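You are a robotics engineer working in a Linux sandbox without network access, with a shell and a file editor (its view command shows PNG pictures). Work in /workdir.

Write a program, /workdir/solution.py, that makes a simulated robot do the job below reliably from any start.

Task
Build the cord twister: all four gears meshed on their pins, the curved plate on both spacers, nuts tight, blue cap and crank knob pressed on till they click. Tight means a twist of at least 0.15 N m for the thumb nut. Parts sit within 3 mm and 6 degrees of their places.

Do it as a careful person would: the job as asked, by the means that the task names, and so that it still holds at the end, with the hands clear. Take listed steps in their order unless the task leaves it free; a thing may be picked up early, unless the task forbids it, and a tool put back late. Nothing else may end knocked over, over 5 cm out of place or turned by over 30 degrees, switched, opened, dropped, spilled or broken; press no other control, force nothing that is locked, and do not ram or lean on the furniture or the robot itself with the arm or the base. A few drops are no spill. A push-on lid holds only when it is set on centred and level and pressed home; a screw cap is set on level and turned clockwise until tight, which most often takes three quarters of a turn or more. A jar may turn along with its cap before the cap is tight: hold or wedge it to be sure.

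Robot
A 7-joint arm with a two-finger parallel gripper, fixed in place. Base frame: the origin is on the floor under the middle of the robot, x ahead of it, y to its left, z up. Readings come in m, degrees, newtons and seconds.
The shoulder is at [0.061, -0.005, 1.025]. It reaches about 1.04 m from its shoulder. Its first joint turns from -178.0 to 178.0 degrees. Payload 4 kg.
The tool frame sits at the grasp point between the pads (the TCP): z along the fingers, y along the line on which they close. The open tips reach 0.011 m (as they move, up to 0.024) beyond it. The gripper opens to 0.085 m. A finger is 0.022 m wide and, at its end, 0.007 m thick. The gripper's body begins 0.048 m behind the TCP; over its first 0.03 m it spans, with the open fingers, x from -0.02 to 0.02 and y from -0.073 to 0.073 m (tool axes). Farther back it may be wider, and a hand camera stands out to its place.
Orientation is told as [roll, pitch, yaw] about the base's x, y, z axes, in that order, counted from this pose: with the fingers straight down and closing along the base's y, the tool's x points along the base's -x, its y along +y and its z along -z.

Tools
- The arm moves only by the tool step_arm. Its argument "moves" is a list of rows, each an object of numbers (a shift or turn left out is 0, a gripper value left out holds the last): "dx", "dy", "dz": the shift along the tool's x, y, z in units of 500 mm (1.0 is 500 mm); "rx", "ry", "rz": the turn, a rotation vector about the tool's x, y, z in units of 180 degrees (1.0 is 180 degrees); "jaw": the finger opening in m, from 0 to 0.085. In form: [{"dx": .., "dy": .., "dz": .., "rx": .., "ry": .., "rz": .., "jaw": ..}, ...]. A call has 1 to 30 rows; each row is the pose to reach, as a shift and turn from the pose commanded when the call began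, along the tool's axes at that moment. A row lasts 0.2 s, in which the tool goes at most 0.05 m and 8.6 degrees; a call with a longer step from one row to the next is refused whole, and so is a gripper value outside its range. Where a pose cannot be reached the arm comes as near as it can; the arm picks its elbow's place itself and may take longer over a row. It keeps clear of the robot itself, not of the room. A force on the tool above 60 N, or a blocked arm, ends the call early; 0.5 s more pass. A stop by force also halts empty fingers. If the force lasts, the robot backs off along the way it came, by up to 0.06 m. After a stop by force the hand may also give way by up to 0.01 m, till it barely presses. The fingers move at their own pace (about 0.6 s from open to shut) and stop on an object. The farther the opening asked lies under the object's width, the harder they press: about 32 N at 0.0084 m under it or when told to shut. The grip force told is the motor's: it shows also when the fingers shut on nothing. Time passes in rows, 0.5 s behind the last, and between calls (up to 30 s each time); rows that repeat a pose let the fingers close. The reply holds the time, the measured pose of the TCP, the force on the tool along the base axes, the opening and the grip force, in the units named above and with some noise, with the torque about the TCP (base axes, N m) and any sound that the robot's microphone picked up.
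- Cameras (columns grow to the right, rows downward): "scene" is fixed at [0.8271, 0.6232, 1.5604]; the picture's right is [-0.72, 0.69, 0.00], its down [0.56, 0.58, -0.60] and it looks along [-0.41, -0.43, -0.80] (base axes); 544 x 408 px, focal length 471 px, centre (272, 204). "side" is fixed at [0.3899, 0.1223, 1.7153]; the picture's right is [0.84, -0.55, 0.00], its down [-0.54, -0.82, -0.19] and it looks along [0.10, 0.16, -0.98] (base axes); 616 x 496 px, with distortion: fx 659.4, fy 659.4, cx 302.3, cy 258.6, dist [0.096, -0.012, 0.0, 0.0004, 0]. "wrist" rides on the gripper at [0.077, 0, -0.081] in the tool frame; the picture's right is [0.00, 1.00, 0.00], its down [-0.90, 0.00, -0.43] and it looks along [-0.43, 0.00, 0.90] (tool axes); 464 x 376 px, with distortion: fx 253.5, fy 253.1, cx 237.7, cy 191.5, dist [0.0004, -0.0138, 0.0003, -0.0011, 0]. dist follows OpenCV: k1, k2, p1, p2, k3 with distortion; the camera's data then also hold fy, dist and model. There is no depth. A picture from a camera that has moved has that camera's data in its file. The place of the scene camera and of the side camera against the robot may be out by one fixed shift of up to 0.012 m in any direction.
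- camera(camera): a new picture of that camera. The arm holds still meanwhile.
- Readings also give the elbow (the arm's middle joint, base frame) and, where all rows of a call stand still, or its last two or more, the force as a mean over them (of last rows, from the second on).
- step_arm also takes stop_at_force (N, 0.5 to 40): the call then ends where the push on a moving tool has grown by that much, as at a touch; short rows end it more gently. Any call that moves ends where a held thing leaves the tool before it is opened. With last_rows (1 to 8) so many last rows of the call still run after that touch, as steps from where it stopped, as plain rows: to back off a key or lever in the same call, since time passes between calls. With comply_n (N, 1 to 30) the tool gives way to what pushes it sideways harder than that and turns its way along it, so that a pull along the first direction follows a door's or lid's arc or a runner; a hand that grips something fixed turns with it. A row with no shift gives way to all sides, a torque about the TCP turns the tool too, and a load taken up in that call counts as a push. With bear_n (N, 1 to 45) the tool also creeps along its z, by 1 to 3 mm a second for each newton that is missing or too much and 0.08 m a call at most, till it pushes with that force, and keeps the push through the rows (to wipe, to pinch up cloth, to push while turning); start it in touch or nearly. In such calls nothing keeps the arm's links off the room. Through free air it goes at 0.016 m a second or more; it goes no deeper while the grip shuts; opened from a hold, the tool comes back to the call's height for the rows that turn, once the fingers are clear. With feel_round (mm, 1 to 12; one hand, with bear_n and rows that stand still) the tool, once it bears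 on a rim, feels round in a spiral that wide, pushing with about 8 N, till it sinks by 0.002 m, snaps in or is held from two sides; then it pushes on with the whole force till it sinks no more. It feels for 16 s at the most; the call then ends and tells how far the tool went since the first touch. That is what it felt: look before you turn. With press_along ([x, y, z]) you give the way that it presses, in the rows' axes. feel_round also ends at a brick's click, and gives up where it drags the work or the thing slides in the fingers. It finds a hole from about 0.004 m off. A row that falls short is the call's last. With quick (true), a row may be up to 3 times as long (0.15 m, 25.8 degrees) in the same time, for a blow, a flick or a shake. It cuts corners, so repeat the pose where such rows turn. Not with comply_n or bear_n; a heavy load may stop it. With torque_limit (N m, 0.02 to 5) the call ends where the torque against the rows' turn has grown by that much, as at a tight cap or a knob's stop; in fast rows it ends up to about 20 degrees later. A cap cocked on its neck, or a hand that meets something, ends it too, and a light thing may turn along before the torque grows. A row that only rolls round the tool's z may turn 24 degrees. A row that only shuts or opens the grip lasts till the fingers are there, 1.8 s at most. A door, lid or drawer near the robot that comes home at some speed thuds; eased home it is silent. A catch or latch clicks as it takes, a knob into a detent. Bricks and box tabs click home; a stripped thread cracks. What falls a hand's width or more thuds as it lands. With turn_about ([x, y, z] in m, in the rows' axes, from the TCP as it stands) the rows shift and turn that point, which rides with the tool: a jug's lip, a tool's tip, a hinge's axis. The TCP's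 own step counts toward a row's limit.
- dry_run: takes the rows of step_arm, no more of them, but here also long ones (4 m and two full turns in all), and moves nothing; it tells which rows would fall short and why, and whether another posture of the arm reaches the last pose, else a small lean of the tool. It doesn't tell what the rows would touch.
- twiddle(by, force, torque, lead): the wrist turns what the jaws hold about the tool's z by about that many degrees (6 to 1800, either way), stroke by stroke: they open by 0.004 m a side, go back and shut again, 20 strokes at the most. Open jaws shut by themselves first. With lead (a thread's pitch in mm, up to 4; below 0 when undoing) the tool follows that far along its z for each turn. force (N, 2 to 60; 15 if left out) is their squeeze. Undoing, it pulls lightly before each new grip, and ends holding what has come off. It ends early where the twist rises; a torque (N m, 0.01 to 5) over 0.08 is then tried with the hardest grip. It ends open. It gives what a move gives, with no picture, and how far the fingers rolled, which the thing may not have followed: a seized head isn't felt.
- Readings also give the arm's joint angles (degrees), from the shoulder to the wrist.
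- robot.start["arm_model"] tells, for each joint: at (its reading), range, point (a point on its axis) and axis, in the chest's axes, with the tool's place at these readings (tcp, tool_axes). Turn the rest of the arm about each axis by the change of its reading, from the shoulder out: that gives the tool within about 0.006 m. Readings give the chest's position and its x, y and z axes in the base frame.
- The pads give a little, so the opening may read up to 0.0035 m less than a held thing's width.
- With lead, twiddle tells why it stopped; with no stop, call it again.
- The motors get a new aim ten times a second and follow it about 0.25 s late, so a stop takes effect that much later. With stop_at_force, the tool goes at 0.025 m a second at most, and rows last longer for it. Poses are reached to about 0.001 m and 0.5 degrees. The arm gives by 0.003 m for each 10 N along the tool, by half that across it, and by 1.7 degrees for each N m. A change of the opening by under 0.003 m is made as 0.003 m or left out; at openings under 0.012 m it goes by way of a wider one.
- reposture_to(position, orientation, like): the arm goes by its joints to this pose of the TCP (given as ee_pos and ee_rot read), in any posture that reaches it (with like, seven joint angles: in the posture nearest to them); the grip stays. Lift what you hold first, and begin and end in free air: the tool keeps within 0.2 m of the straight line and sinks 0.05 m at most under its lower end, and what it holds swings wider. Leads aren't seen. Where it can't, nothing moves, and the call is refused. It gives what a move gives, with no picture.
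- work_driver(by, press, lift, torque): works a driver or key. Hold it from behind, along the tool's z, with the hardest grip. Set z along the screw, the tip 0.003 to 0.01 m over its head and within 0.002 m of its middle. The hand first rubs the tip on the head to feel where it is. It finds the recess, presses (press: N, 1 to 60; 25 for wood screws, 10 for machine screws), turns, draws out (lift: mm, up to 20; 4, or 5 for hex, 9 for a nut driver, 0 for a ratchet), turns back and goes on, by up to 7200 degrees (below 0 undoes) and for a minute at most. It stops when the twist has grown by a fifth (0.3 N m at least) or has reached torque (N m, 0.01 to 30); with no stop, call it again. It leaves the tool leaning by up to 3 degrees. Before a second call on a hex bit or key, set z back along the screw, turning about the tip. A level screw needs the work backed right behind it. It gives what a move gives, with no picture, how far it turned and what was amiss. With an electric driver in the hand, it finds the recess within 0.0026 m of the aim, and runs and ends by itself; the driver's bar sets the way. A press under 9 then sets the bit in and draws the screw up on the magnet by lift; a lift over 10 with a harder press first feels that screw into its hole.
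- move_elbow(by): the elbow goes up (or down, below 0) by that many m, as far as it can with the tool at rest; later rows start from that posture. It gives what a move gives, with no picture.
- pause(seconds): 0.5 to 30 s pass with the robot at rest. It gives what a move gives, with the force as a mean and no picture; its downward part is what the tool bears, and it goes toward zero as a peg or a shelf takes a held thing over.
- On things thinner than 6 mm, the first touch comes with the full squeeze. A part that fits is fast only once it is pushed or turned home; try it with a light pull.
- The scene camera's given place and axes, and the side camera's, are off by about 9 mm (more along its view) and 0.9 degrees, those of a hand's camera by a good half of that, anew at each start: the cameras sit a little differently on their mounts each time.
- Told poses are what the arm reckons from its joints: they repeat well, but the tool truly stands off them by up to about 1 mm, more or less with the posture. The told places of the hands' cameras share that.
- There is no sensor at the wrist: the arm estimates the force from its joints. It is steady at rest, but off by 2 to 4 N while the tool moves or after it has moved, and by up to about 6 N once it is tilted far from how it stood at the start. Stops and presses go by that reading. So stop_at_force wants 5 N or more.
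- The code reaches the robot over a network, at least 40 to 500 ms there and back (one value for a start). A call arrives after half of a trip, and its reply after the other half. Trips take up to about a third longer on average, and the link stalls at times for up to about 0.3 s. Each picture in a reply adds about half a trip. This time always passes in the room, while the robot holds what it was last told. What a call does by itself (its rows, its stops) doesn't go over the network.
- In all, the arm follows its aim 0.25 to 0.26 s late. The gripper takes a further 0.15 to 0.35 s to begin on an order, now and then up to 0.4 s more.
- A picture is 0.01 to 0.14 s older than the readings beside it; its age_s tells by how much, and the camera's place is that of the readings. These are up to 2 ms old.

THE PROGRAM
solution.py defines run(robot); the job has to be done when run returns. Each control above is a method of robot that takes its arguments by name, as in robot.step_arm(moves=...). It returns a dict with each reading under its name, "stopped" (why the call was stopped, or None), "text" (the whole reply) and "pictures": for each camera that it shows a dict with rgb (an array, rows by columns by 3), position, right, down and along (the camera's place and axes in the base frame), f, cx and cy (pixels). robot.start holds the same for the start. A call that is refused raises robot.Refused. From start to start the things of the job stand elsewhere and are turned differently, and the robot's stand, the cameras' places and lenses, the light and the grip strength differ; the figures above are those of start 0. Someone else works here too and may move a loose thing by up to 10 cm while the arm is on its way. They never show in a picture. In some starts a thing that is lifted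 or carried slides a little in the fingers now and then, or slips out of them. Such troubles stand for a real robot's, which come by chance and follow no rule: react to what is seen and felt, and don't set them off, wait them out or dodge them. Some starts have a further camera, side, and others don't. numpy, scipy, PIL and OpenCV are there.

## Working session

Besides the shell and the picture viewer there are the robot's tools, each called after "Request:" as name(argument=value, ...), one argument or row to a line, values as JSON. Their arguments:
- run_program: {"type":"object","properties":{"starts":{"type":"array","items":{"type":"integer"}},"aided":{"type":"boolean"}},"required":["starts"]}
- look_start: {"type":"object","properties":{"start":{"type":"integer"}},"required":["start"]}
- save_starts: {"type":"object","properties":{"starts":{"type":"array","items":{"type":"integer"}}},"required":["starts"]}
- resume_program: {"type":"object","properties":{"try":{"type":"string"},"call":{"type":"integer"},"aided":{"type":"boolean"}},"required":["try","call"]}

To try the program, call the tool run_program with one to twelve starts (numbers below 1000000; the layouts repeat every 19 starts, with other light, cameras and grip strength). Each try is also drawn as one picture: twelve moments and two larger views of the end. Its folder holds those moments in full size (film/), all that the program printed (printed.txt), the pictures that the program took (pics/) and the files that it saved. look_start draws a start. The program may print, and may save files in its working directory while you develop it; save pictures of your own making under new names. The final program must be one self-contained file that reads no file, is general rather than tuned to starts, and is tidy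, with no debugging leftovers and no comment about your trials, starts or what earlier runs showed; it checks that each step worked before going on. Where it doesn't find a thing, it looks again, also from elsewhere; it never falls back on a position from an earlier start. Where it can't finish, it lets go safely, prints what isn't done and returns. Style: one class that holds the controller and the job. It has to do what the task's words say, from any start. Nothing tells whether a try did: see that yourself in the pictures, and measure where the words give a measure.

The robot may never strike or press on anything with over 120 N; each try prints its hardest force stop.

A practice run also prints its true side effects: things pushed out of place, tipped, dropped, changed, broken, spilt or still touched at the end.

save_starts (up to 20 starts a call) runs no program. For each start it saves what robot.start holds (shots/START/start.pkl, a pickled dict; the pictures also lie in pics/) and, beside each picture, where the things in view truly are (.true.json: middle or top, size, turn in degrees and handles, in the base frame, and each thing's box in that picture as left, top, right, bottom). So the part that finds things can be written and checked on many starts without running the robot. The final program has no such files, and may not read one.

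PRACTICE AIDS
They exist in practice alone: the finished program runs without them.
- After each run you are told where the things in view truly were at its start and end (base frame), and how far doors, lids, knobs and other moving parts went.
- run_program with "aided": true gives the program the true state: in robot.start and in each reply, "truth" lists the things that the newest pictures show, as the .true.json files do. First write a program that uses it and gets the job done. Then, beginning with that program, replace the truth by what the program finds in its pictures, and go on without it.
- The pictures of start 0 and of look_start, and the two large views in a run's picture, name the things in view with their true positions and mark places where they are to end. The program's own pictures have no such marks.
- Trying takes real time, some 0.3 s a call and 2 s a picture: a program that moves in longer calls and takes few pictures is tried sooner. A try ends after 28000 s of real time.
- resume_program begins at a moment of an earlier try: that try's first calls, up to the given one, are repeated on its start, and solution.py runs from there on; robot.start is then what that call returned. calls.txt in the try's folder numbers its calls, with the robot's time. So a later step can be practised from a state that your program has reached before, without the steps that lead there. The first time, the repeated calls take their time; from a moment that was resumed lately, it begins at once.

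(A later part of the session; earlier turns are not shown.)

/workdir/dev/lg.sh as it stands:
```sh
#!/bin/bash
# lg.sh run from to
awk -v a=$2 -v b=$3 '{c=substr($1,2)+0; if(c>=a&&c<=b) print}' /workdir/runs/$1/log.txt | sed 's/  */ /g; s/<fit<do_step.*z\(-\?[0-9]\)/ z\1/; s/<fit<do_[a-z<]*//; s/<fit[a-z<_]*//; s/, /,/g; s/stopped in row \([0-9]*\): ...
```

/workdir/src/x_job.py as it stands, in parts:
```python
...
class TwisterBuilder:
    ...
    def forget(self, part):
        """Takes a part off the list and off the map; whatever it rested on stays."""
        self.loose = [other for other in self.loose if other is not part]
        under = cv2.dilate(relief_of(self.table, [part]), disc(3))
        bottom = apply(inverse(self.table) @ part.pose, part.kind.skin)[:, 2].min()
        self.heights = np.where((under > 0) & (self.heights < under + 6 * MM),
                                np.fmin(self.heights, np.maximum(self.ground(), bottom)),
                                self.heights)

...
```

Request:
run_program(
  starts=[0,114,133,152,8,122,141,160],
  aided=true,
)

```text
start 0: the program crashed; ended at 87 s after 52 calls; force stops 0; side effects: tw crank is still touched; picture: runs/013_start0/film.png
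truly, at the start (base frame, m): twister base middle [0.525, 0.383, 0.788], turned -45.0 degrees; big red gear middle [0.442, 0.601, 0.773], turned -62.0 degrees; white hook gear middle [0.614, 0.304, 0.782], turned 165.0 degrees; white hook gear middle [0.738, 0.176, 0.773], turned -89.0 degrees; white hook gear middle [0.472, 0.259, 0.778], turned -40.0 degrees; black spacer middle [0.66, 0.4, 0.757], turned -173.0 degrees; black spacer middle [0.416, 0.482, 0.766], turned 80.0 degrees; curved keeper plate middle [0.682, 0.258, 0.77], turned -135.0 degrees; thumb nut middle [0.351, 0.382, 0.758], turned -17.0 degrees; thumb nut middle [0.56, 0.204, 0.766], turned -58.0 degrees; blue hub cap middle [0.295, 0.455, 0.766], turned -131.0 degrees; crank knob middle [0.528, 0.539, 0.758], turned 61.0 degrees
truly, at the end (base frame, m): twister base middle [0.525, 0.383, 0.788], turned -45.0 degrees; big red gear middle [0.442, 0.601, 0.773], turned -62.0 degrees; white hook gear middle [0.614, 0.304, 0.782], turned 165.0 degrees; white hook gear middle [0.738, 0.176, 0.773], turned -89.0 degrees; white hook gear middle [0.472, 0.259, 0.778], turned -40.0 degrees; black spacer middle [0.66, 0.4, 0.757], turned -173.0 degrees; black spacer middle [0.416, 0.482, 0.766], turned 80.0 degrees; curved keeper plate middle [0.682, 0.258, 0.77], turned -135.0 degrees; thumb nut middle [0.351, 0.382, 0.758], turned -17.0 degrees; thumb nut middle [0.56, 0.204, 0.766], turned -58.0 degrees; blue hub cap middle [0.295, 0.455, 0.766], turned -131.0 degrees; crank knob middle [0.528, 0.539, 0.774], turned 61.0 degrees; number wheel middle [0.56, 0.566, 0.777], turned to -0.0 degrees (shut 0.0, open 360.0); row counter middle [0.565, 0.566, 0.775], turned -45.0 degrees; counter key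 middle [0.578, 0.553, 0.807], slid to -0.0 (shut 0.0, open 0.005); winder crank middle [0.676, 0.492, 0.837], turned to 0.0 degrees (shut 0.0, open 360.0)
truly, parts that move: counter key slides from 0 (shut) to 5 (open) mm: -0 at the start, -0 to -0 on the way, -0 at the end; number wheel turns from 0 (shut) to 360 (open) degrees: -0 at the start, -0 to -0 on the way, -0 at the end; winder crank turns from 0 (shut) to 360 (open) degrees: 0 at the start, 0 to 0 on the way, 0 at the end; yellow weft row slides from 0 (shut) to 90 (open) mm: 60 at the start, 60 to 60 on the way, 60 at the end; winder spindle turns from 0 (shut) to 360 (open) degrees: 0 at the start, 0 to 0 on the way, 0 at the end; kitchen scale tare button slides from 0 (shut) to 2 (open) mm: -0 at the start, -0 to -0 on the way, -0 at the end
Traceback (most recent call last):
  File "solution.py", line 2156, in run
    part,move=d.choose(KNOB,0,False); d.pick(part,move); d.held.origin=part.pose; w=d.opening; d.set_down(move.target); print(name,'ok w %.1f'%(w*1e3),'move w %.0f'%(move.width*1e3))
                                                                                               ~~~~~~~~~~^^^^^^^^^^^^^
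  File "solution.py", line 1822, in set_down
    self.travel(self.aim(target, 25))
    ~~~~~~~~~~~^^^^^^^^^^^^^^^^^^^^^^
  File "solution.py", line 1445, in travel
    points, room = self.outline(self.opening if jaw is None else jaw), self.room()
                                                                       ~~~~~~~~~^^
  File "solution.py", line 1693, in room
    return make_room(self.table, self.relief(without), self.shoulder)
                                 ~~~~~~~~~~~^^^^^^^^^
  File "solution.py", line 1690, in relief
    return np.maximum(others, clutter_of(self.heights, known))
                              ~~~~~~~~~~^^^^^^^^^^^^^^^^^^^^^
  File "solution.py", line 1104, in clutter_of
    measured = cv2.medianBlur(np.nan_to_num(heights), 3)
cv2.error: OpenCV(4.12.0) /io/opencv/modules/imgproc/src/median_blur.simd.hpp:887: error: (-210:Unsupported format or combination of formats)  in function 'medianBlur'

start 114: the program crashed; ended at 88 s after 53 calls; force stops 0; side effects: tw crank is still touched; picture: runs/013_start114/film.png
truly, at the start (base frame, m): twister base middle [0.525, 0.383, 0.788], turned -45.0 degrees; big red gear middle [0.443, 0.601, 0.773], turned -62.0 degrees; white hook gear middle [0.614, 0.304, 0.782], turned 165.0 degrees; white hook gear middle [0.738, 0.175, 0.773], turned -89.0 degrees; white hook gear middle [0.472, 0.258, 0.778], turned -40.0 degrees; black spacer middle [0.66, 0.4, 0.757], turned -173.0 degrees; black spacer middle [0.416, 0.482, 0.766], turned 80.0 degrees; curved keeper plate middle [0.682, 0.258, 0.77], turned -135.0 degrees; thumb nut middle [0.351, 0.382, 0.758], turned -17.0 degrees; thumb nut middle [0.56, 0.204, 0.766], turned -59.0 degrees; blue hub cap middle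 [0.296, 0.455, 0.766], turned -131.0 degrees; crank knob middle [0.528, 0.539, 0.758], turned 61.0 degrees; grey felt board middle [0.52, 0.378, 0.76], turned -45.0 degrees
truly, at the end (base frame, m): twister base middle [0.525, 0.383, 0.788], turned -45.0 degrees; big red gear middle [0.443, 0.601, 0.773], turned -62.0 degrees; white hook gear middle [0.614, 0.304, 0.782], turned 165.0 degrees; white hook gear middle [0.738, 0.175, 0.773], turned -89.0 degrees; white hook gear middle [0.472, 0.258, 0.778], turned -40.0 degrees; black spacer middle [0.66, 0.4, 0.757], turned -173.0 degrees; black spacer middle [0.416, 0.482, 0.766], turned 80.0 degrees; curved keeper plate middle [0.682, 0.258, 0.77], turned -135.0 degrees; thumb nut middle [0.351, 0.382, 0.758], turned -17.0 degrees; thumb nut middle [0.56, 0.204, 0.766], turned -59.0 degrees; blue hub cap middle [0.296, 0.455, 0.766], turned -131.0 degrees; crank knob middle [0.528, 0.539, 0.774], turned 61.0 degrees; number wheel middle [0.56, 0.566, 0.777], turned to -0.0 degrees (shut 0.0, open 360.0); row counter middle [0.566, 0.566, 0.775], turned -45.0 degrees; counter key middle [0.578, 0.553, 0.807], slid to -0.0 (shut 0.0, open 0.005); grey felt board middle [0.52, 0.378, 0.76], turned -45.0 degrees
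truly, parts that move: counter key slides from 0 (shut) to 5 (open) mm: -0 at the start, -0 to -0 on the way, -0 at the end; number wheel turns from 0 (shut) to 360 (open) degrees: -0 at the start, -0 to -0 on the way, -0 at the end; winder crank turns from 0 (shut) to 360 (open) degrees: 0 at the start, 0 to 0 on the way, 0 at the end; yellow weft row slides from 0 (shut) to 90 (open) mm: 60 at the start, 60 to 60 on the way, 60 at the end; winder spindle turns from 0 (shut) to 360 (open) degrees: 0 at the start, 0 to 0 on the way, 0 at the end; kitchen scale tare button slides from 0 (shut) to 2 (open) mm: -0 at the start, -0 to -0 on the way, -0 at the end
Traceback (most recent call last):
  File "solution.py", line 2156, in run
    part,move=d.choose(KNOB,0,False); d.pick(part,move); d.held.origin=part.pose; w=d.opening; d.set_down(move.target); print(name,'ok w %.1f'%(w*1e3),'move w %.0f'%(move.width*1e3))
                                                                                               ~~~~~~~~~~^^^^^^^^^^^^^
  File "solution.py", line 1822, in set_down
    self.travel(self.aim(target, 25))
    ~~~~~~~~~~~^^^^^^^^^^^^^^^^^^^^^^
  File "solution.py", line 1445, in travel
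    points, room = self.outline(self.opening if jaw is None else jaw), self.room()
                                                                       ~~~~~~~~~^^
  File "solution.py", line 1693, in room
    return make_room(self.table, self.relief(without), self.shoulder)
                                 ~~~~~~~~~~~^^^^^^^^^
  File "solution.py", line 1690, in relief
    return np.maximum(others, clutter_of(self.heights, known))
                              ~~~~~~~~~~^^^^^^^^^^^^^^^^^^^^^
  File "solution.py", line 1104, in clutter_of
    measured = cv2.medianBlur(np.nan_to_num(heights), 3)
cv2.error: OpenCV(4.12.0) /io/opencv/modules/imgproc/src/median_blur.simd.hpp:887: error: (-210:Unsupported format or combination of formats)  in function 'medianBlur'

start 133: the program crashed; ended at 93 s after 52 calls; force stops 0; side effects: tw crank is still touched; picture: runs/013_start133/film.png
truly, at the start (base frame, m): twister base middle [0.525, 0.383, 0.788], turned -45.0 degrees; big red gear middle [0.442, 0.601, 0.773], turned -62.0 degrees; white hook gear middle [0.614, 0.304, 0.782], turned 165.0 degrees; white hook gear middle [0.738, 0.176, 0.773], turned -89.0 degrees; white hook gear middle [0.472, 0.259, 0.778], turned -40.0 degrees; black spacer middle [0.66, 0.4, 0.757], turned -173.0 degrees; black spacer middle [0.416, 0.482, 0.766], turned 80.0 degrees; curved keeper plate middle [0.682, 0.258, 0.77], turned -135.0 degrees; thumb nut middle [0.351, 0.382, 0.758], turned -17.0 degrees; thumb nut middle [0.56, 0.204, 0.766], turned -58.0 degrees; blue hub cap middle [0.295, 0.455, 0.766], turned -131.0 degrees; crank knob middle [0.528, 0.539, 0.758], turned 61.0 degrees; grey felt board middle [0.52, 0.379, 0.76], turned -45.0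 degrees
truly, at the end (base frame, m): twister base middle [0.525, 0.383, 0.788], turned -45.0 degrees; big red gear middle [0.442, 0.601, 0.773], turned -62.0 degrees; white hook gear middle [0.614, 0.304, 0.782], turned 165.0 degrees; white hook gear middle [0.738, 0.176, 0.773], turned -89.0 degrees; white hook gear middle [0.472, 0.259, 0.778], turned -40.0 degrees; black spacer middle [0.66, 0.4, 0.757], turned -173.0 degrees; black spacer middle [0.416, 0.482, 0.766], turned 80.0 degrees; curved keeper plate middle [0.682, 0.258, 0.77], turned -135.0 degrees; thumb nut middle [0.351, 0.382, 0.758], turned -17.0 degrees; thumb nut middle [0.56, 0.204, 0.766], turned -58.0 degrees; blue hub cap middle [0.295, 0.455, 0.766], turned -131.0 degrees; crank knob middle [0.528, 0.539, 0.774], turned 61.0 degrees; number wheel middle [0.56, 0.566, 0.777], turned to -0.0 degrees (shut 0.0, open 360.0); row counter middle [0.565, 0.566, 0.775], turned -45.0 degrees; counter key middle [0.578, 0.553, 0.807], slid to -0.0 (shut 0.0, open 0.005); winder crank middle [0.676, 0.492, 0.837], turned to 0.0 degrees (shut 0.0, open 360.0)
truly, parts that move: counter key slides from 0 (shut) to 5 (open) mm: -0 at the start, -0 to -0 on the way, -0 at the end; number wheel turns from 0 (shut) to 360 (open) degrees: -0 at the start, -0 to -0 on the way, -0 at the end; winder crank turns from 0 (shut) to 360 (open) degrees: 0 at the start, 0 to 0 on the way, 0 at the end; yellow weft row slides from 0 (shut) to 90 (open) mm: 60 at the start, 60 to 60 on the way, 60 at the end; winder spindle turns from 0 (shut) to 360 (open) degrees: 0 at the start, 0 to 0 on the way, 0 at the end; kitchen scale tare button slides from 0 (shut) to 2 (open) mm: -0 at the start, -0 to -0 on the way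, -0 at the end
Traceback (most recent call last):
  File "solution.py", line 2156, in run
    part,move=d.choose(KNOB,0,False); d.pick(part,move); d.held.origin=part.pose; w=d.opening; d.set_down(move.target); print(name,'ok w %.1f'%(w*1e3),'move w %.0f'%(move.width*1e3))
                                                                                               ~~~~~~~~~~^^^^^^^^^^^^^
  File "solution.py", line 1822, in set_down
    self.travel(self.aim(target, 25))
    ~~~~~~~~~~~^^^^^^^^^^^^^^^^^^^^^^
  File "solution.py", line 1445, in travel
    points, room = self.outline(self.opening if jaw is None else jaw), self.room()
                                                                       ~~~~~~~~~^^
  File "solution.py", line 1693, in room
    return make_room(self.table, self.relief(without), self.shoulder)
                                 ~~~~~~~~~~~^^^^^^^^^
  File "solution.py", line 1690, in relief
    return np.maximum(others, clutter_of(self.heights, known))
                              ~~~~~~~~~~^^^^^^^^^^^^^^^^^^^^^
  File "solution.py", line 1104, in clutter_of
    measured = cv2.medianBlur(np.nan_to_num(heights), 3)
cv2.error: OpenCV(4.12.0) /io/opencv/modules/imgproc/src/median_blur.simd.hpp:887: error: (-210:Unsupported format or combination of formats)  in function 'medianBlur'

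start 152: the program crashed; ended at 192 s after 119 calls; force stops 0; side effects: tw crank is still touched; picture: runs/013_start152/film.png
truly, at the start (base frame, m): twister base middle [0.525, 0.383, 0.788], turned -45.0 degrees; big red gear middle [0.442, 0.601, 0.773], turned -62.0 degrees; white hook gear middle [0.614, 0.304, 0.782], turned 165.0 degrees; white hook gear middle [0.738, 0.176, 0.773], turned -89.0 degrees; white hook gear middle [0.472, 0.259, 0.778], turned -40.0 degrees; black spacer middle [0.66, 0.4, 0.757], turned -173.0 degrees; black spacer middle [0.416, 0.482, 0.766], turned 80.0 degrees; curved keeper plate middle [0.682, 0.258, 0.77], turned -135.0 degrees; thumb nut middle [0.351, 0.382, 0.758], turned -17.0 degrees; thumb nut middle [0.56, 0.204, 0.766], turned -58.0 degrees; blue hub cap middle [0.295, 0.455, 0.766], turned -131.0 degrees; crank knob middle [0.528, 0.539, 0.758], turned 61.0 degrees
truly, at the end (base frame, m): twister base middle [0.525, 0.383, 0.788], turned -45.0 degrees; big red gear middle [0.442, 0.601, 0.773], turned -62.0 degrees; white hook gear middle [0.614, 0.304, 0.782], turned 165.0 degrees; white hook gear middle [0.738, 0.176, 0.773], turned -89.0 degrees; white hook gear middle [0.472, 0.259, 0.778], turned -40.0 degrees; black spacer middle [0.66, 0.4, 0.757], turned -173.0 degrees; black spacer middle [0.416, 0.482, 0.766], turned 80.0 degrees; curved keeper plate middle [0.682, 0.258, 0.77], turned -135.0 degrees; thumb nut middle [0.351, 0.382, 0.758], turned -17.0 degrees; thumb nut middle [0.56, 0.204, 0.766], turned -58.0 degrees; blue hub cap middle [0.295, 0.455, 0.766], turned -131.0 degrees; crank knob middle [0.528, 0.539, 0.774], turned 61.0 degrees; number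 wheel middle [0.56, 0.566, 0.777], turned to -0.0 degrees (shut 0.0, open 360.0); row counter middle [0.565, 0.566, 0.775], turned -45.0 degrees; counter key middle [0.578, 0.553, 0.807], slid to -0.0 (shut 0.0, open 0.005); winder crank middle [0.676, 0.492, 0.837], turned to 0.0 degrees (shut 0.0, open 360.0)
truly, parts that move: counter key slides from 0 (shut) to 5 (open) mm: -0 at the start, -0 to -0 on the way, -0 at the end; number wheel turns from 0 (shut) to 360 (open) degrees: -0 at the start, -0 to -0 on the way, -0 at the end; winder crank turns from 0 (shut) to 360 (open) degrees: 0 at the start, 0 to 0 on the way, 0 at the end; winder spindle turns from 0 (shut) to 360 (open) degrees: 0 at the start, 0 to 0 on the way, 0 at the end; kitchen scale tare button slides from 0 (shut) to 2 (open) mm: -0 at the start, -0 to -0 on the way, -0 at the end
auto FAILED no crank knob was found that can be taken
shallow -2.5 FAILED no crank knob was found that can be taken
Traceback (most recent call last):
  File "solution.py", line 2156, in run
    part,move=d.choose(KNOB,0,False); d.pick(part,move); d.held.origin=part.pose; w=d.opening; d.set_down(move.target); print(name,'ok w %.1f'%(w*1e3),'move w %.0f'%(move.width*1e3))
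                                                                                               ~~~~~~~~~~^^^^^^^^^^^^^
  File "solution.py", line 1822, in set_down
    self.travel(self.aim(target, 25))
    ~~~~~~~~~~~^^^^^^^^^^^^^^^^^^^^^^
  File "solution.py", line 1445, in travel
    points, room = self.outline(self.opening if jaw is None else jaw), self.room()
                                                                       ~~~~~~~~~^^
  File "solution.py", line 1693, in room
    return make_room(self.table, self.relief(without), self.shoulder)
                                 ~~~~~~~~~~~^^^^^^^^^
  File "solution.py", line 1690, in relief
    return np.maximum(others, clutter_of(self.heights, known))
                              ~~~~~~~~~~^^^^^^^^^^^^^^^^^^^^^
  File "solution.py", line 1104, in clutter_of
    measured = cv2.medianBlur(np.nan_to_num(heights), 3)
cv2.error: OpenCV(4.12.0) /io/opencv/modules/imgproc/src/median_blur.simd.hpp:887: error: (-210:Unsupported format or combination of formats)  in function 'medianBlur'

start 8: the program ran to its end; ended at 340 s after 230 calls; force stops 0; side effects: none; picture: runs/013_start8/film.png
truly, at the start (base frame, m): twister base middle [0.489, 0.419, 0.788], turned -45.0 degrees; big red gear middle [0.247, 0.607, 0.764], turned 92.0 degrees; white hook gear middle [0.368, 0.505, 0.782], turned 149.0 degrees; white hook gear middle [0.763, 0.257, 0.773], turned 61.0 degrees; white hook gear middle [0.547, 0.236, 0.782], turned 35.0 degrees; black spacer middle [0.389, 0.395, 0.766], turned 159.0 degrees; black spacer middle [0.601, 0.466, 0.757], turned 20.0 degrees; curved keeper plate middle [0.647, 0.293, 0.77], turned -135.0 degrees; thumb nut middle [0.611, 0.175, 0.761],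 turned -94.0 degrees; thumb nut middle [0.334, 0.419, 0.766], turned 18.0 degrees; blue hub cap middle [0.443, 0.331, 0.766], turned -59.0 degrees; crank knob middle [0.458, 0.607, 0.758], turned 61.0 degrees; grey felt board middle [0.484, 0.414, 0.76], turned -45.0 degrees
truly, at the end (base frame, m): twister base middle [0.489, 0.419, 0.788], turned -45.0 degrees; big red gear middle [0.247, 0.607, 0.764], turned 92.0 degrees; white hook gear middle [0.368, 0.505, 0.782], turned 149.0 degrees; white hook gear middle [0.763, 0.257, 0.773], turned 61.0 degrees; white hook gear middle [0.547, 0.236, 0.782], turned 35.0 degrees; black spacer middle [0.389, 0.395, 0.766], turned 159.0 degrees; black spacer middle [0.601, 0.466, 0.757], turned 20.0 degrees; curved keeper plate middle [0.647, 0.293, 0.77], turned -135.0 degrees; thumb nut middle [0.611, 0.175, 0.761], turned -94.0 degrees; thumb nut middle [0.334, 0.419, 0.766], turned 18.0 degrees; blue hub cap middle [0.443, 0.331, 0.766], turned -59.0 degrees; crank knob middle [0.46, 0.609, 0.759], turned 57.0 degrees; kitchen scale tare button middle [0.268, 0.869, 0.769], slid to -0.0 (shut 0.0, open 0.002); index card middle [0.385, 0.767, 0.75], turned -45.0 degrees; sponge middle [-0.014, 0.82, 0.766]; kitchen scale middle [0.29, 0.969, 0.759], turned -45.0 degrees
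truly, parts that move: counter key slides from 0 (shut) to 5 (open) mm: -0 at the start, -0 to -0 on the way, -0 at the end; number wheel turns from 0 (shut) to 360 (open) degrees: -0 at the start, -0 to -0 on the way, -0 at the end; winder crank turns from 0 (shut) to 360 (open) degrees: 0 at the start, 0 to 0 on the way, 0 at the end; yellow weft row slides from 0 (shut) to 90 (open) mm: 60 at the start, 60 to 60 on the way, 60 at the end; winder spindle turns from 0 (shut) to 360 (open) degrees: 0 at the start, 0 to 0 on the way, 0 at the end; kitchen scale tare button slides from 0 (shut) to 2 (open) mm: -0 at the start, -0 to -0 on the way, -0 at the end
auto FAILED the fingers missed the crank knob
shallow -2.5 FAILED the fingers missed the crank knob
end FAILED no crank knob was found that can be taken
shallow -3.5 FAILED the fingers missed the crank knob
end FAILED no crank knob was found that can be taken

start 122: the program ran to its end; ended at 338 s after 230 calls; force stops 0; side effects: none; picture: runs/013_start122/film.png
truly, at the start (base frame, m): twister base middle [0.489, 0.419, 0.788], turned -45.0 degrees; big red gear middle [0.247, 0.607, 0.764], turned 92.0 degrees; white hook gear middle [0.367, 0.505, 0.782], turned 149.0 degrees; white hook gear middle [0.763, 0.257, 0.773], turned 61.0 degrees; white hook gear middle [0.547, 0.236, 0.782], turned 35.0 degrees; black spacer middle [0.389, 0.395, 0.766], turned 159.0 degrees; black spacer middle [0.601, 0.466, 0.757], turned 20.0 degrees; curved keeper plate middle [0.647, 0.294, 0.77], turned -135.0 degrees; thumb nut middle [0.611, 0.175, 0.761], turned -94.0 degrees; thumb nut middle [0.334, 0.419, 0.766], turned 18.0 degrees; blue hub cap middle [0.443, 0.331, 0.766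], turned -59.0 degrees; crank knob middle [0.458, 0.607, 0.758], turned 61.0 degrees; grey felt board middle [0.484, 0.414, 0.76], turned -45.0 degrees
truly, at the end (base frame, m): twister base middle [0.489, 0.419, 0.788], turned -45.0 degrees; big red gear middle [0.247, 0.607, 0.764], turned 92.0 degrees; white hook gear middle [0.367, 0.505, 0.782], turned 149.0 degrees; white hook gear middle [0.763, 0.257, 0.773], turned 61.0 degrees; white hook gear middle [0.547, 0.236, 0.782], turned 35.0 degrees; black spacer middle [0.389, 0.395, 0.766], turned 159.0 degrees; black spacer middle [0.601, 0.466, 0.757], turned 20.0 degrees; curved keeper plate middle [0.647, 0.294, 0.77], turned -135.0 degrees; thumb nut middle [0.611, 0.175, 0.761], turned -94.0 degrees; thumb nut middle [0.334, 0.419, 0.766], turned 18.0 degrees; blue hub cap middle [0.443, 0.331, 0.766], turned -59.0 degrees; crank knob middle [0.465, 0.62, 0.758], turned 62.0 degrees; kitchen scale tare button middle [0.268, 0.869, 0.769], slid to -0.0 (shut 0.0, open 0.002); index card middle [0.385, 0.767, 0.75], turned -45.0 degrees; sponge middle [-0.014, 0.82, 0.766]; kitchen scale middle [0.29, 0.969, 0.759], turned -45.0 degrees
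truly, parts that move: counter key slides from 0 (shut) to 5 (open) mm: -0 at the start, -0 to -0 on the way, -0 at the end; number wheel turns from 0 (shut) to 360 (open) degrees: -0 at the start, -0 to -0 on the way, -0 at the end; winder crank turns from 0 (shut) to 360 (open) degrees: 0 at the start, 0 to 0 on the way, 0 at the end; yellow weft row slides from 0 (shut) to 90 (open) mm: 60 at the start, 60 to 60 on the way, 60 at the end; winder spindle turns from 0 (shut) to 360 (open) degrees: 0 at the start, 0 to 0 on the way, 0 at the end; kitchen scale tare button slides from 0 (shut) to 2 (open) mm: -0 at the start, -0 to -0 on the way, -0 at the end
auto FAILED the fingers missed the crank knob
shallow -2.5 FAILED the fingers missed the crank knob
end FAILED no crank knob was found that can be taken
shallow -3.5 FAILED the fingers missed the crank knob
end FAILED no crank knob was found that can be taken

start 141: the program ran to its end; ended at 379 s after 221 calls; force stops 0; side effects: none; picture: runs/013_start141/film.png
truly, at the start (base frame, m): twister base middle [0.489, 0.419, 0.788], turned -45.0 degrees; big red gear middle [0.247, 0.607, 0.764], turned 92.0 degrees; white hook gear middle [0.368, 0.505, 0.782], turned 149.0 degrees; white hook gear middle [0.763, 0.257, 0.773], turned 61.0 degrees; white hook gear middle [0.547, 0.236, 0.782], turned 35.0 degrees; black spacer middle [0.389, 0.395, 0.766], turned 159.0 degrees; black spacer middle [0.601, 0.466, 0.757], turned 20.0 degrees; curved keeper plate middle [0.647, 0.293, 0.77], turned -135.0 degrees; thumb nut middle [0.611, 0.175, 0.761], turned -94.0 degrees; thumb nut middle [0.334, 0.419, 0.766], turned 18.0 degrees; blue hub cap middle [0.443, 0.331, 0.766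], turned -59.0 degrees; crank knob middle [0.458, 0.607, 0.758], turned 61.0 degrees; grey felt board middle [0.484, 0.414, 0.76], turned -45.0 degrees; counter key middle [0.543, 0.588, 0.807], slid to -0.0 (shut 0.0, open 0.005); number wheel middle [0.525, 0.601, 0.777], turned to -0.0 degrees (shut 0.0, open 360.0); row counter middle [0.53, 0.601, 0.775], turned -45.0 degrees
truly, at the end (base frame, m): twister base middle [0.489, 0.419, 0.788], turned -45.0 degrees; big red gear middle [0.247, 0.607, 0.764], turned 92.0 degrees; white hook gear middle [0.368, 0.505, 0.782], turned 149.0 degrees; white hook gear middle [0.763, 0.257, 0.773], turned 61.0 degrees; white hook gear middle [0.547, 0.236, 0.782], turned 35.0 degrees; black spacer middle [0.389, 0.395, 0.766], turned 159.0 degrees; black spacer middle [0.601, 0.466, 0.757], turned 20.0 degrees; curved keeper plate middle [0.647, 0.293, 0.77], turned -135.0 degrees; thumb nut middle [0.611, 0.175, 0.761], turned -94.0 degrees; thumb nut middle [0.334, 0.419, 0.766], turned 18.0 degrees; blue hub cap middle [0.443, 0.331, 0.766], turned -59.0 degrees; crank knob middle [0.466, 0.621, 0.758], turned -117.0 degrees; kitchen scale tare button middle [0.268, 0.869, 0.769], slid to -0.0 (shut 0.0, open 0.002); index card middle [0.385, 0.767, 0.75], turned -45.0 degrees; sponge middle [-0.014, 0.82, 0.766]; kitchen scale middle [0.29, 0.969, 0.759], turned -45.0 degrees
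truly, parts that move: counter key slides from 0 (shut) to 5 (open) mm: -0 at the start, -0 to -0 on the way, -0 at the end; number wheel turns from 0 (shut) to 360 (open) degrees: -0 at the start, -0 to -0 on the way, -0 at the end; winder crank turns from 0 (shut) to 360 (open) degrees: 0 at the start, 0 to 0 on the way, 0 at the end; yellow weft row slides from 0 (shut) to 90 (open) mm: 60 at the start, 60 to 60 on the way, 60 at the end; winder spindle turns from 0 (shut) to 360 (open) degrees: 0 at the start, 0 to 0 on the way, 0 at the end; kitchen scale tare button slides from 0 (shut) to 2 (open) mm: -0 at the start, -0 to -0 on the way, -0 at the end
auto FAILED the fingers missed the crank knob
shallow -2.5 FAILED the fingers missed the crank knob
end FAILED no crank knob was found that can be taken
shallow -3.5 FAILED the crank knob isn't where it was
end FAILED the crank knob isn't where it was

start 160: the program ran to its end; ended at 398 s after 221 calls; force stops 0; side effects: none; picture: runs/013_start160/film.png
truly, at the start (base frame, m): twister base middle [0.489, 0.419, 0.788], turned -45.0 degrees; big red gear middle [0.247, 0.607, 0.764], turned 92.0 degrees; white hook gear middle [0.368, 0.505, 0.782], turned 149.0 degrees; white hook gear middle [0.763, 0.257, 0.773], turned 61.0 degrees; white hook gear middle [0.547, 0.236, 0.782], turned 35.0 degrees; black spacer middle [0.389, 0.395, 0.766], turned 159.0 degrees; black spacer middle [0.601, 0.466, 0.757], turned 20.0 degrees; curved keeper plate middle [0.647, 0.293, 0.77], turned -135.0 degrees; thumb nut middle [0.611, 0.175, 0.761], turned -94.0 degrees; thumb nut middle [0.334, 0.419, 0.766], turned 18.0 degrees; blue hub cap middle [0.443, 0.331, 0.766], turned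 -59.0 degrees; crank knob middle [0.458, 0.607, 0.758], turned 61.0 degrees; grey felt board middle [0.484, 0.414, 0.76], turned -45.0 degrees; counter key middle [0.543, 0.588, 0.807], slid to -0.0 (shut 0.0, open 0.005); number wheel middle [0.525, 0.601, 0.777], turned to -0.0 degrees (shut 0.0, open 360.0); row counter middle [0.53, 0.601, 0.775], turned -45.0 degrees
truly, at the end (base frame, m): twister base middle [0.489, 0.419, 0.788], turned -45.0 degrees; big red gear middle [0.247, 0.607, 0.764], turned 92.0 degrees; white hook gear middle [0.368, 0.505, 0.782], turned 149.0 degrees; white hook gear middle [0.763, 0.257, 0.773], turned 61.0 degrees; white hook gear middle [0.547, 0.236, 0.782], turned 35.0 degrees; black spacer middle [0.389, 0.395, 0.766], turned 159.0 degrees; black spacer middle [0.601, 0.466, 0.757], turned 20.0 degrees; curved keeper plate middle [0.647, 0.293, 0.77], turned -135.0 degrees; thumb nut middle [0.611, 0.175, 0.761], turned -94.0 degrees; thumb nut middle [0.334, 0.419, 0.766], turned 18.0 degrees; blue hub cap middle [0.443, 0.331, 0.766], turned -59.0 degrees; crank knob middle [0.468, 0.627, 0.759], turned -116.0 degrees; kitchen scale tare button middle [0.268, 0.869, 0.769], slid to -0.0 (shut 0.0, open 0.002); index card middle [0.385, 0.767, 0.75], turned -45.0 degrees; sponge middle [-0.014, 0.82, 0.766]; kitchen scale middle [0.29, 0.969, 0.759], turned -45.0 degrees
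truly, parts that move: counter key slides from 0 (shut) to 5 (open) mm: -0 at the start, -0 to -0 on the way, -0 at the end; number wheel turns from 0 (shut) to 360 (open) degrees: -0 at the start, -0 to -0 on the way, -0 at the end; winder crank turns from 0 (shut) to 360 (open) degrees: 0 at the start, 0 to 0 on the way, 0 at the end; yellow weft row slides from 0 (shut) to 90 (open) mm: 60 at the start, 60 to 60 on the way, 60 at the end; winder spindle turns from 0 (shut) to 360 (open) degrees: 0 at the start, 0 to 0 on the way, 0 at the end; kitchen scale tare button slides from 0 (shut) to 2 (open) mm: -0 at the start, -0 to -0 on the way, -0 at the end
auto FAILED the fingers missed the crank knob
shallow -2.5 FAILED the fingers missed the crank knob
end FAILED no crank knob was found that can be taken
shallow -3.5 FAILED no crank knob was found that can be taken
end FAILED no crank knob was found that can be taken
```

```bash
cd /workdir && export OMP_NUM_THREADS=1 && sed -i 's/bottom = apply(inverse(self.table) @ part.pose, part.kind.skin)\[:, 2\].min()/bottom = float(apply(inverse(self.table) @ part.pose, part.kind.skin)[:, 2].min())/' src/x_job.py && for r in 8 141; do dev/lg.sh 013_start$r 39 56 140 | grep -v "close_views\|sweep"; done; for r in 8 122 141 160 0 114 133 152; do echo $r; grep -h "PLAN\|PICK\|LOCATE" runs/013_start$r/log.txt | sed 's/  */ /g' | cut -c1-140 | head -7; done
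```

```text
c44 t73 LOCATE p20 crank knob 0.64 merit 1.20 err [0.7 0.8 0.1] tilt 90/90
c44 t73 PLAN 5.21 -3/95 > 3/73 gap 6.00 stage t89
c45 t76 . travel<pick<pick z64.1 F [-0.4,1.4,-0.9] w85.3 q [37,54,-30,65,30,55,-13] 
c46 t80 . travel<pick<pick z61.6 F [-2.8,0.2,0.8] w23.1 q [49,73,-43,23,41,86,86] 
c47 t81 . travel<pick<pick z54.2 F [-2.2,0.4,1.1] w23.1 q [49,74,-43,22,41,86,86] 
c49 t83 . pick<pick<run z19.0 F [-2.6,0.9,-0.5] w23.1 q [48,75,-42,27,41,80,84] 
c50 t85 . pick<pick<run<<module> z2.4 F [-2.1,2.7,0.8] w23.1 q [47,76,-45,27,44,80,83] 
c51 t86 . set_jaw<pick<pick<run<<module> z9.0 F [-2.6,0.5,5.1] w0.0 q [47,76,-45,27,44,80,83] 
c52 t88 . set_jaw<pick<pick<run<<module> z8.4 F [-1.4,0.2,-0.2] w22.9 q [47,76,-45,27,44,80,83] 
c52 t88 PICK p22 0.76 moved [-0.8 -0.6 0.1] err [-0.1 0.1 0.2] tilt 90/90 w 22.9 miss [ 0.5 -0.6 0.7] [0.2 0.2 0.2]
c52 t88 #### RECOVER 1
c53 t90 . rise<recover<recover<run z87.0 F [-3.2,0.7,-0.1] w22.9 q [50,73,-44,16,42,91,88] 
c44 t89 LOCATE p20 crank knob 0.54 merit 1.03 err [-0. -0.3 1.2] tilt 90/90
c44 t89 PLAN 5.18 3/-84 > 2/94 gap 6.00 stage t89
c45 t93 . travel<pick<pick z64.1 F [-0.2,-0.1,-2.1] w85.3 q [37,54,-31,65,30,55,-13] 
c46 t96 . travel<pick<pick z64.2 F [-0.6,0.8,-1.4] w23.2 q [53,69,-12,24,11,83,-87] 
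c47 t98 . travel<pick<pick z55.1 F [-0.6,0.8,-1.2] w23.2 q [53,70,-12,24,11,82,-87] 
c49 t100 . pick<pick<run z19.1 F [-0.4,0.2,0.6] w23.2 q [53,71,-12,27,11,78,-87] 
c50 t102 . pick<pick<run<<module> z4.5 F [-0.4,0.4,0.0] w23.2 q [53,72,-11,29,11,75,-87] 
c51 t103 . set_jaw<pick<pick<run<<module> z9.3 F [0.2,0.4,2.0] w0.0 q [53,72,-12,29,11,75,-87] 
c52 t105 . set_jaw<pick<pick<run<<module> z9.4 F [0.3,0.3,-2.7] w22.7 q [53,72,-11,29,11,75,-87] 
c52 t105 PICK p22 0.63 moved [ 0.4 -0.5 0. ] err [ 0.4 -0.7 1.2] tilt 90/90 w 22.7 miss [-0. -0.6 -0.3] [0.2 0.4 0.1]
c52 t105 #### RECOVER 1
c53 t106 . rise<recover<recover<run z89.2 F [0.8,0.4,-1.2] w22.7 q [54,69,-11,19,10,88,-86] 
8
c44 t73 LOCATE p20 crank knob 0.64 merit 1.20 err [0.7 0.8 0.1] tilt 90/90
c44 t73 PLAN 5.21 -3/95 > 3/73 gap 6.00 stage t89
c52 t88 PICK p22 0.76 moved [-0.8 -0.6 0.1] err [-0.1 0.1 0.2] tilt 90/90 w 22.9 miss [ 0.5 -0.6 0.7] [0.2 0.2 0.2]
c87 t139 LOCATE p37 crank knob 0.62 merit 1.12 err [0.7 0.4 1.1] tilt 90/90
c87 t139 PLAN 2.42 -3/94 > 3/72 gap 6.00 stage t89
c95 t151 PICK p39 0.80 moved [-1.2 -0.3 0. ] err [-0.5 0. 1.1] tilt 90/90 w 22.9 miss [0.1 0.7 0. ] [-0.1 0.1 -0. ]
c129 t202 LOCATE p54 crank knob 0.51 merit 1.21 err [ 0.2 0.4 -0.6] tilt 90/90
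122
c44 t75 LOCATE p20 crank knob 0.73 merit 1.30 err [ 0.1 -0.3 1. ] tilt 90/90
c44 t75 PLAN 5.19 3/-84 > 3/93 gap 6.00 stage t89
c52 t89 PICK p22 0.82 moved [ 0.3 0.1 -0. ] err [ 0.5 -0.2 1. ] tilt 90/90 w 22.9 miss [ 0.2 -0.2 -0.5] [-0.2 0.1 0. ]
c86 t136 LOCATE p37 crank knob 0.77 merit 1.30 err [ 0.4 -0.1 0.7] tilt 90/90
c86 t136 PLAN 2.48 6/-84 > 5/-106 gap 6.00 stage t89
c94 t149 PICK p39 0.81 moved [ 0.3 -0.1 -0. ] err [ 0.7 -0.3 0.6] tilt 90/90 w 22.9 miss [0.5 0.5 0.2] [ 0.3 -0.1 0. ]
c127 t198 LOCATE p54 crank knob 0.75 merit 1.31 err [-0. -0.4 0.5] tilt 90/90
141
c44 t89 LOCATE p20 crank knob 0.54 merit 1.03 err [-0. -0.3 1.2] tilt 90/90
c44 t89 PLAN 5.18 3/-84 > 2/94 gap 6.00 stage t89
c52 t105 PICK p22 0.63 moved [ 0.4 -0.5 0. ] err [ 0.4 -0.7 1.2] tilt 90/90 w 22.7 miss [-0. -0.6 -0.3] [0.2 0.4 0.1]
c86 t159 LOCATE p37 crank knob 0.60 merit 1.05 err [-0.9 -0.5 0.2] tilt 90/90
c86 t159 PLAN 2.73 -3/96 > 3/-85 gap 6.00 stage t89
c94 t174 PICK p39 0.63 moved [-0.3 0.1 0. ] err [-1. -0.3 0.2] tilt 90/90 w 22.7 miss [ 0.1 -0.3 0.6] [-0.2 0.2 0.1]
c128 t231 LOCATE p54 crank knob 0.51 merit 1.01 err [-0.3 -0. 1.2] tilt 90/90
160
c44 t89 LOCATE p20 crank knob 0.68 merit 1.42 err [ 0.2 -0.3 0.3] tilt 90/90
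c44 t89 PLAN 5.53 -3/96 > 3/-85 gap 6.00 stage t89
c52 t105 PICK p22 0.74 moved [ 0. 0.3 -0. ] err [ 0.1 -0.3 0.3] tilt 90/90 w 22.7 miss [-0.4 -0.1 -0.1] [-0.3 0.3 -0.1]
c86 t168 LOCATE p37 crank knob 0.66 merit 1.32 err [ 0. 0.3 -0.3] tilt 90/90
c86 t168 PLAN 2.72 9/-83 > 9/-104 gap 6.00 stage t90
c94 t183 PICK p39 0.63 moved [ 0.2 -0.5 -0. ] err [ 0.4 0.1 -0.3] tilt 90/90 w 22.7 miss [ 0.4 -0.4 -0. ] [ 0.1 0.1 -0.2]
c127 t240 LOCATE p54 crank knob 0.67 merit 1.31 err [ 0. 0.1 -0.2] tilt 90/90
0
c44 t74 LOCATE p20 crank knob 0.74 merit 1.31 err [ 0.3 -0.6 1.3] tilt 90/90
c44 t74 PLAN 6.88 6/-4 > 6/-35 gap 8.00 stage t89
c52 t87 PICK p22 0.86 moved [0.2 0.3 0. ] err [ 0.5 -0.4 1.3] tilt 90/90 w 59.5 miss [0.7 0.5 0.3] [0.1 0. 0.1]
114
c45 t75 LOCATE p20 crank knob 0.63 merit 1.24 err [ 0.9 -1.5 1.7] tilt 90/90
c45 t75 PLAN 6.39 6/-3 > 6/-35 gap 8.00 stage t89
c53 t88 PICK p22 -1 moved [0. 0. 0.] err [ 0.9 -1.5 1.7] tilt 90/90 w 59.2 miss [-0.4 -0.2 0.3] [-0.1 0.1 0.2]
133
c44 t78 LOCATE p20 crank knob 0.58 merit 1.32 err [-0.1 -0.6 1.5] tilt 90/90
c44 t78 PLAN 6.91 6/-3 > 6/-34 gap 8.00 stage t89
c52 t92 PICK p22 0.76 moved [0.6 0.6 0. ] err [ 0.3 -0.4 1.5] tilt 90/90 w 59.2 miss [ 0.1 -0.6 -0.6] [ 0.1 0.2 -0. ]
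152
c44 t71 LOCATE p20 crank knob 0.65 merit 1.38 err [ 0.2 -0.9 1.4] tilt 90/90
c78 t124 LOCATE p36 crank knob 0.64 merit 1.32 err [ 0.5 -1. 1.7] tilt 90/90
c111 t178 LOCATE p52 crank knob 0.63 merit 1.35 err [ 0.3 -1. 1.1] tilt 90/90
c111 t178 PLAN 1.68 6/-3 > 6/-35 gap 8.00 stage t89
c119 t192 PICK p54 0.84 moved [0.1 0.4 0. ] err [ 0.2 -0.9 1.1] tilt 90/90 w 59.1 miss [-0. -0.6 0.1] [0. 0. 0.2]
```

```bash
cd /workdir && ls && wc -l src/*.py && ls dev && cat dev/mk.sh
```

```text
__pycache__
dev
mont.py
pics
runs
shots
solution.py
src
start0
tr.py
v
   96 src/a_geom.py
  124 src/b_shape.py
  120 src/c_vision.py
  124 src/d_kit.py
  138 src/e_search.py
  123 src/f_hand.py
   36 src/g_board.py
  179 src/h_relief.py
  134 src/i_spots.py
  276 src/j_plan.py
  702 src/x_job.py
 2052 total
cal_0.npz
cal_1.npz
cal_10.npz
cal_11.npz
cal_12.npz
cal_13.npz
cal_14.npz
cal_15.npz
cal_16.npz
cal_17.npz
cal_18.npz
cal_2.npz
cal_3.npz
cal_4.npz
cal_5.npz
cal_6.npz
cal_7.npz
cal_8.npz
cal_9.npz
col_0.npz
col_1.npz
col_10.npz
col_11.npz
col_12.npz
col_13.npz
col_14.npz
col_15.npz
col_16.npz
col_17.npz
col_18.npz
col_2.npz
col_3.npz
col_4.npz
col_5.npz
col_6.npz
col_7.npz
col_8.npz
col_9.npz
core0.py
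crop1.py
det_0.pkl
det_1.pkl
det_10.pkl
det_11.pkl
det_12.pkl
det_13.pkl
det_14.pkl
det_15.pkl
det_16.pkl
det_17.pkl
det_18.pkl
det_2.pkl
det_3.pkl
det_4.pkl
det_5.pkl
det_6.pkl
det_7.pkl
det_8.pkl
det_9.pkl
ed.py
exp_knob.py
fake.py
hl.sh
k1.py
k2.py
k3.py
k4.py
lg.sh
lib.py
loc_011_start1.pkl
loc_011_start12.pkl
loc_011_start3.pkl
loc_011_start5.pkl
loc_012_start114.pkl
loc_012_start122.pkl
loc_012_start123.pkl
loc_012_start125.pkl
loc_012_start127.pkl
m1.py
m2.py
m3.py
map_0.npz
map_1.npz
map_10.npz
map_11.npz
map_12.npz
map_13.npz
map_14.npz
map_15.npz
map_16.npz
map_17.npz
map_18.npz
map_2.npz
map_3.npz
map_4.npz
map_5.npz
map_6.npz
map_7.npz
map_8.npz
map_9.npz
mk.sh
pv.py
scene_012_start114_100.pkl
scene_012_start114_168.pkl
scene_012_start115_132.pkl
scene_012_start122_121.pkl
scene_012_start122_157.pkl
scene_012_start123_117.pkl
sheet.py
t1.py
t10.py
t11.py
t2.py
t3.py
t4.py
t5.py
t6.py
t7.py
t8.py
t9.py
u1.py
u10.py
u11.py
u12.py
u13.py
u14.py
u2.py
u3.py
u4.py
u5.py
u6.py
u7.py
u8.py
u9.py
w1.py
w2.py
w3.py
wrap.py
x0.npy
x1.npy
x_005_start1.npy
x_005_start13.npy
x_005_start15.npy
x_005_start17.npy
x_005_start18.npy
x_005_start5.npy
#!/bin/bash
# mk.sh final | mk.sh SKIP [resume files]
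cd /workdir
cat src/*.py > solution.py
if [ "$1" != final ]; then cat dev/wrap.py >> solution.py; echo "SKIP_TWIDDLE=$1" >> solution.py; shift; python3 -c "import sys;print('RESUME=',['/workdir/runs/'+a for a in sys.argv[1:]])" "$@" >> solution.py; fi
python3 -m py_compile solution.py && wc -l solution.py; python3 -m pyflakes solution.py 2>/dev/null | head
```

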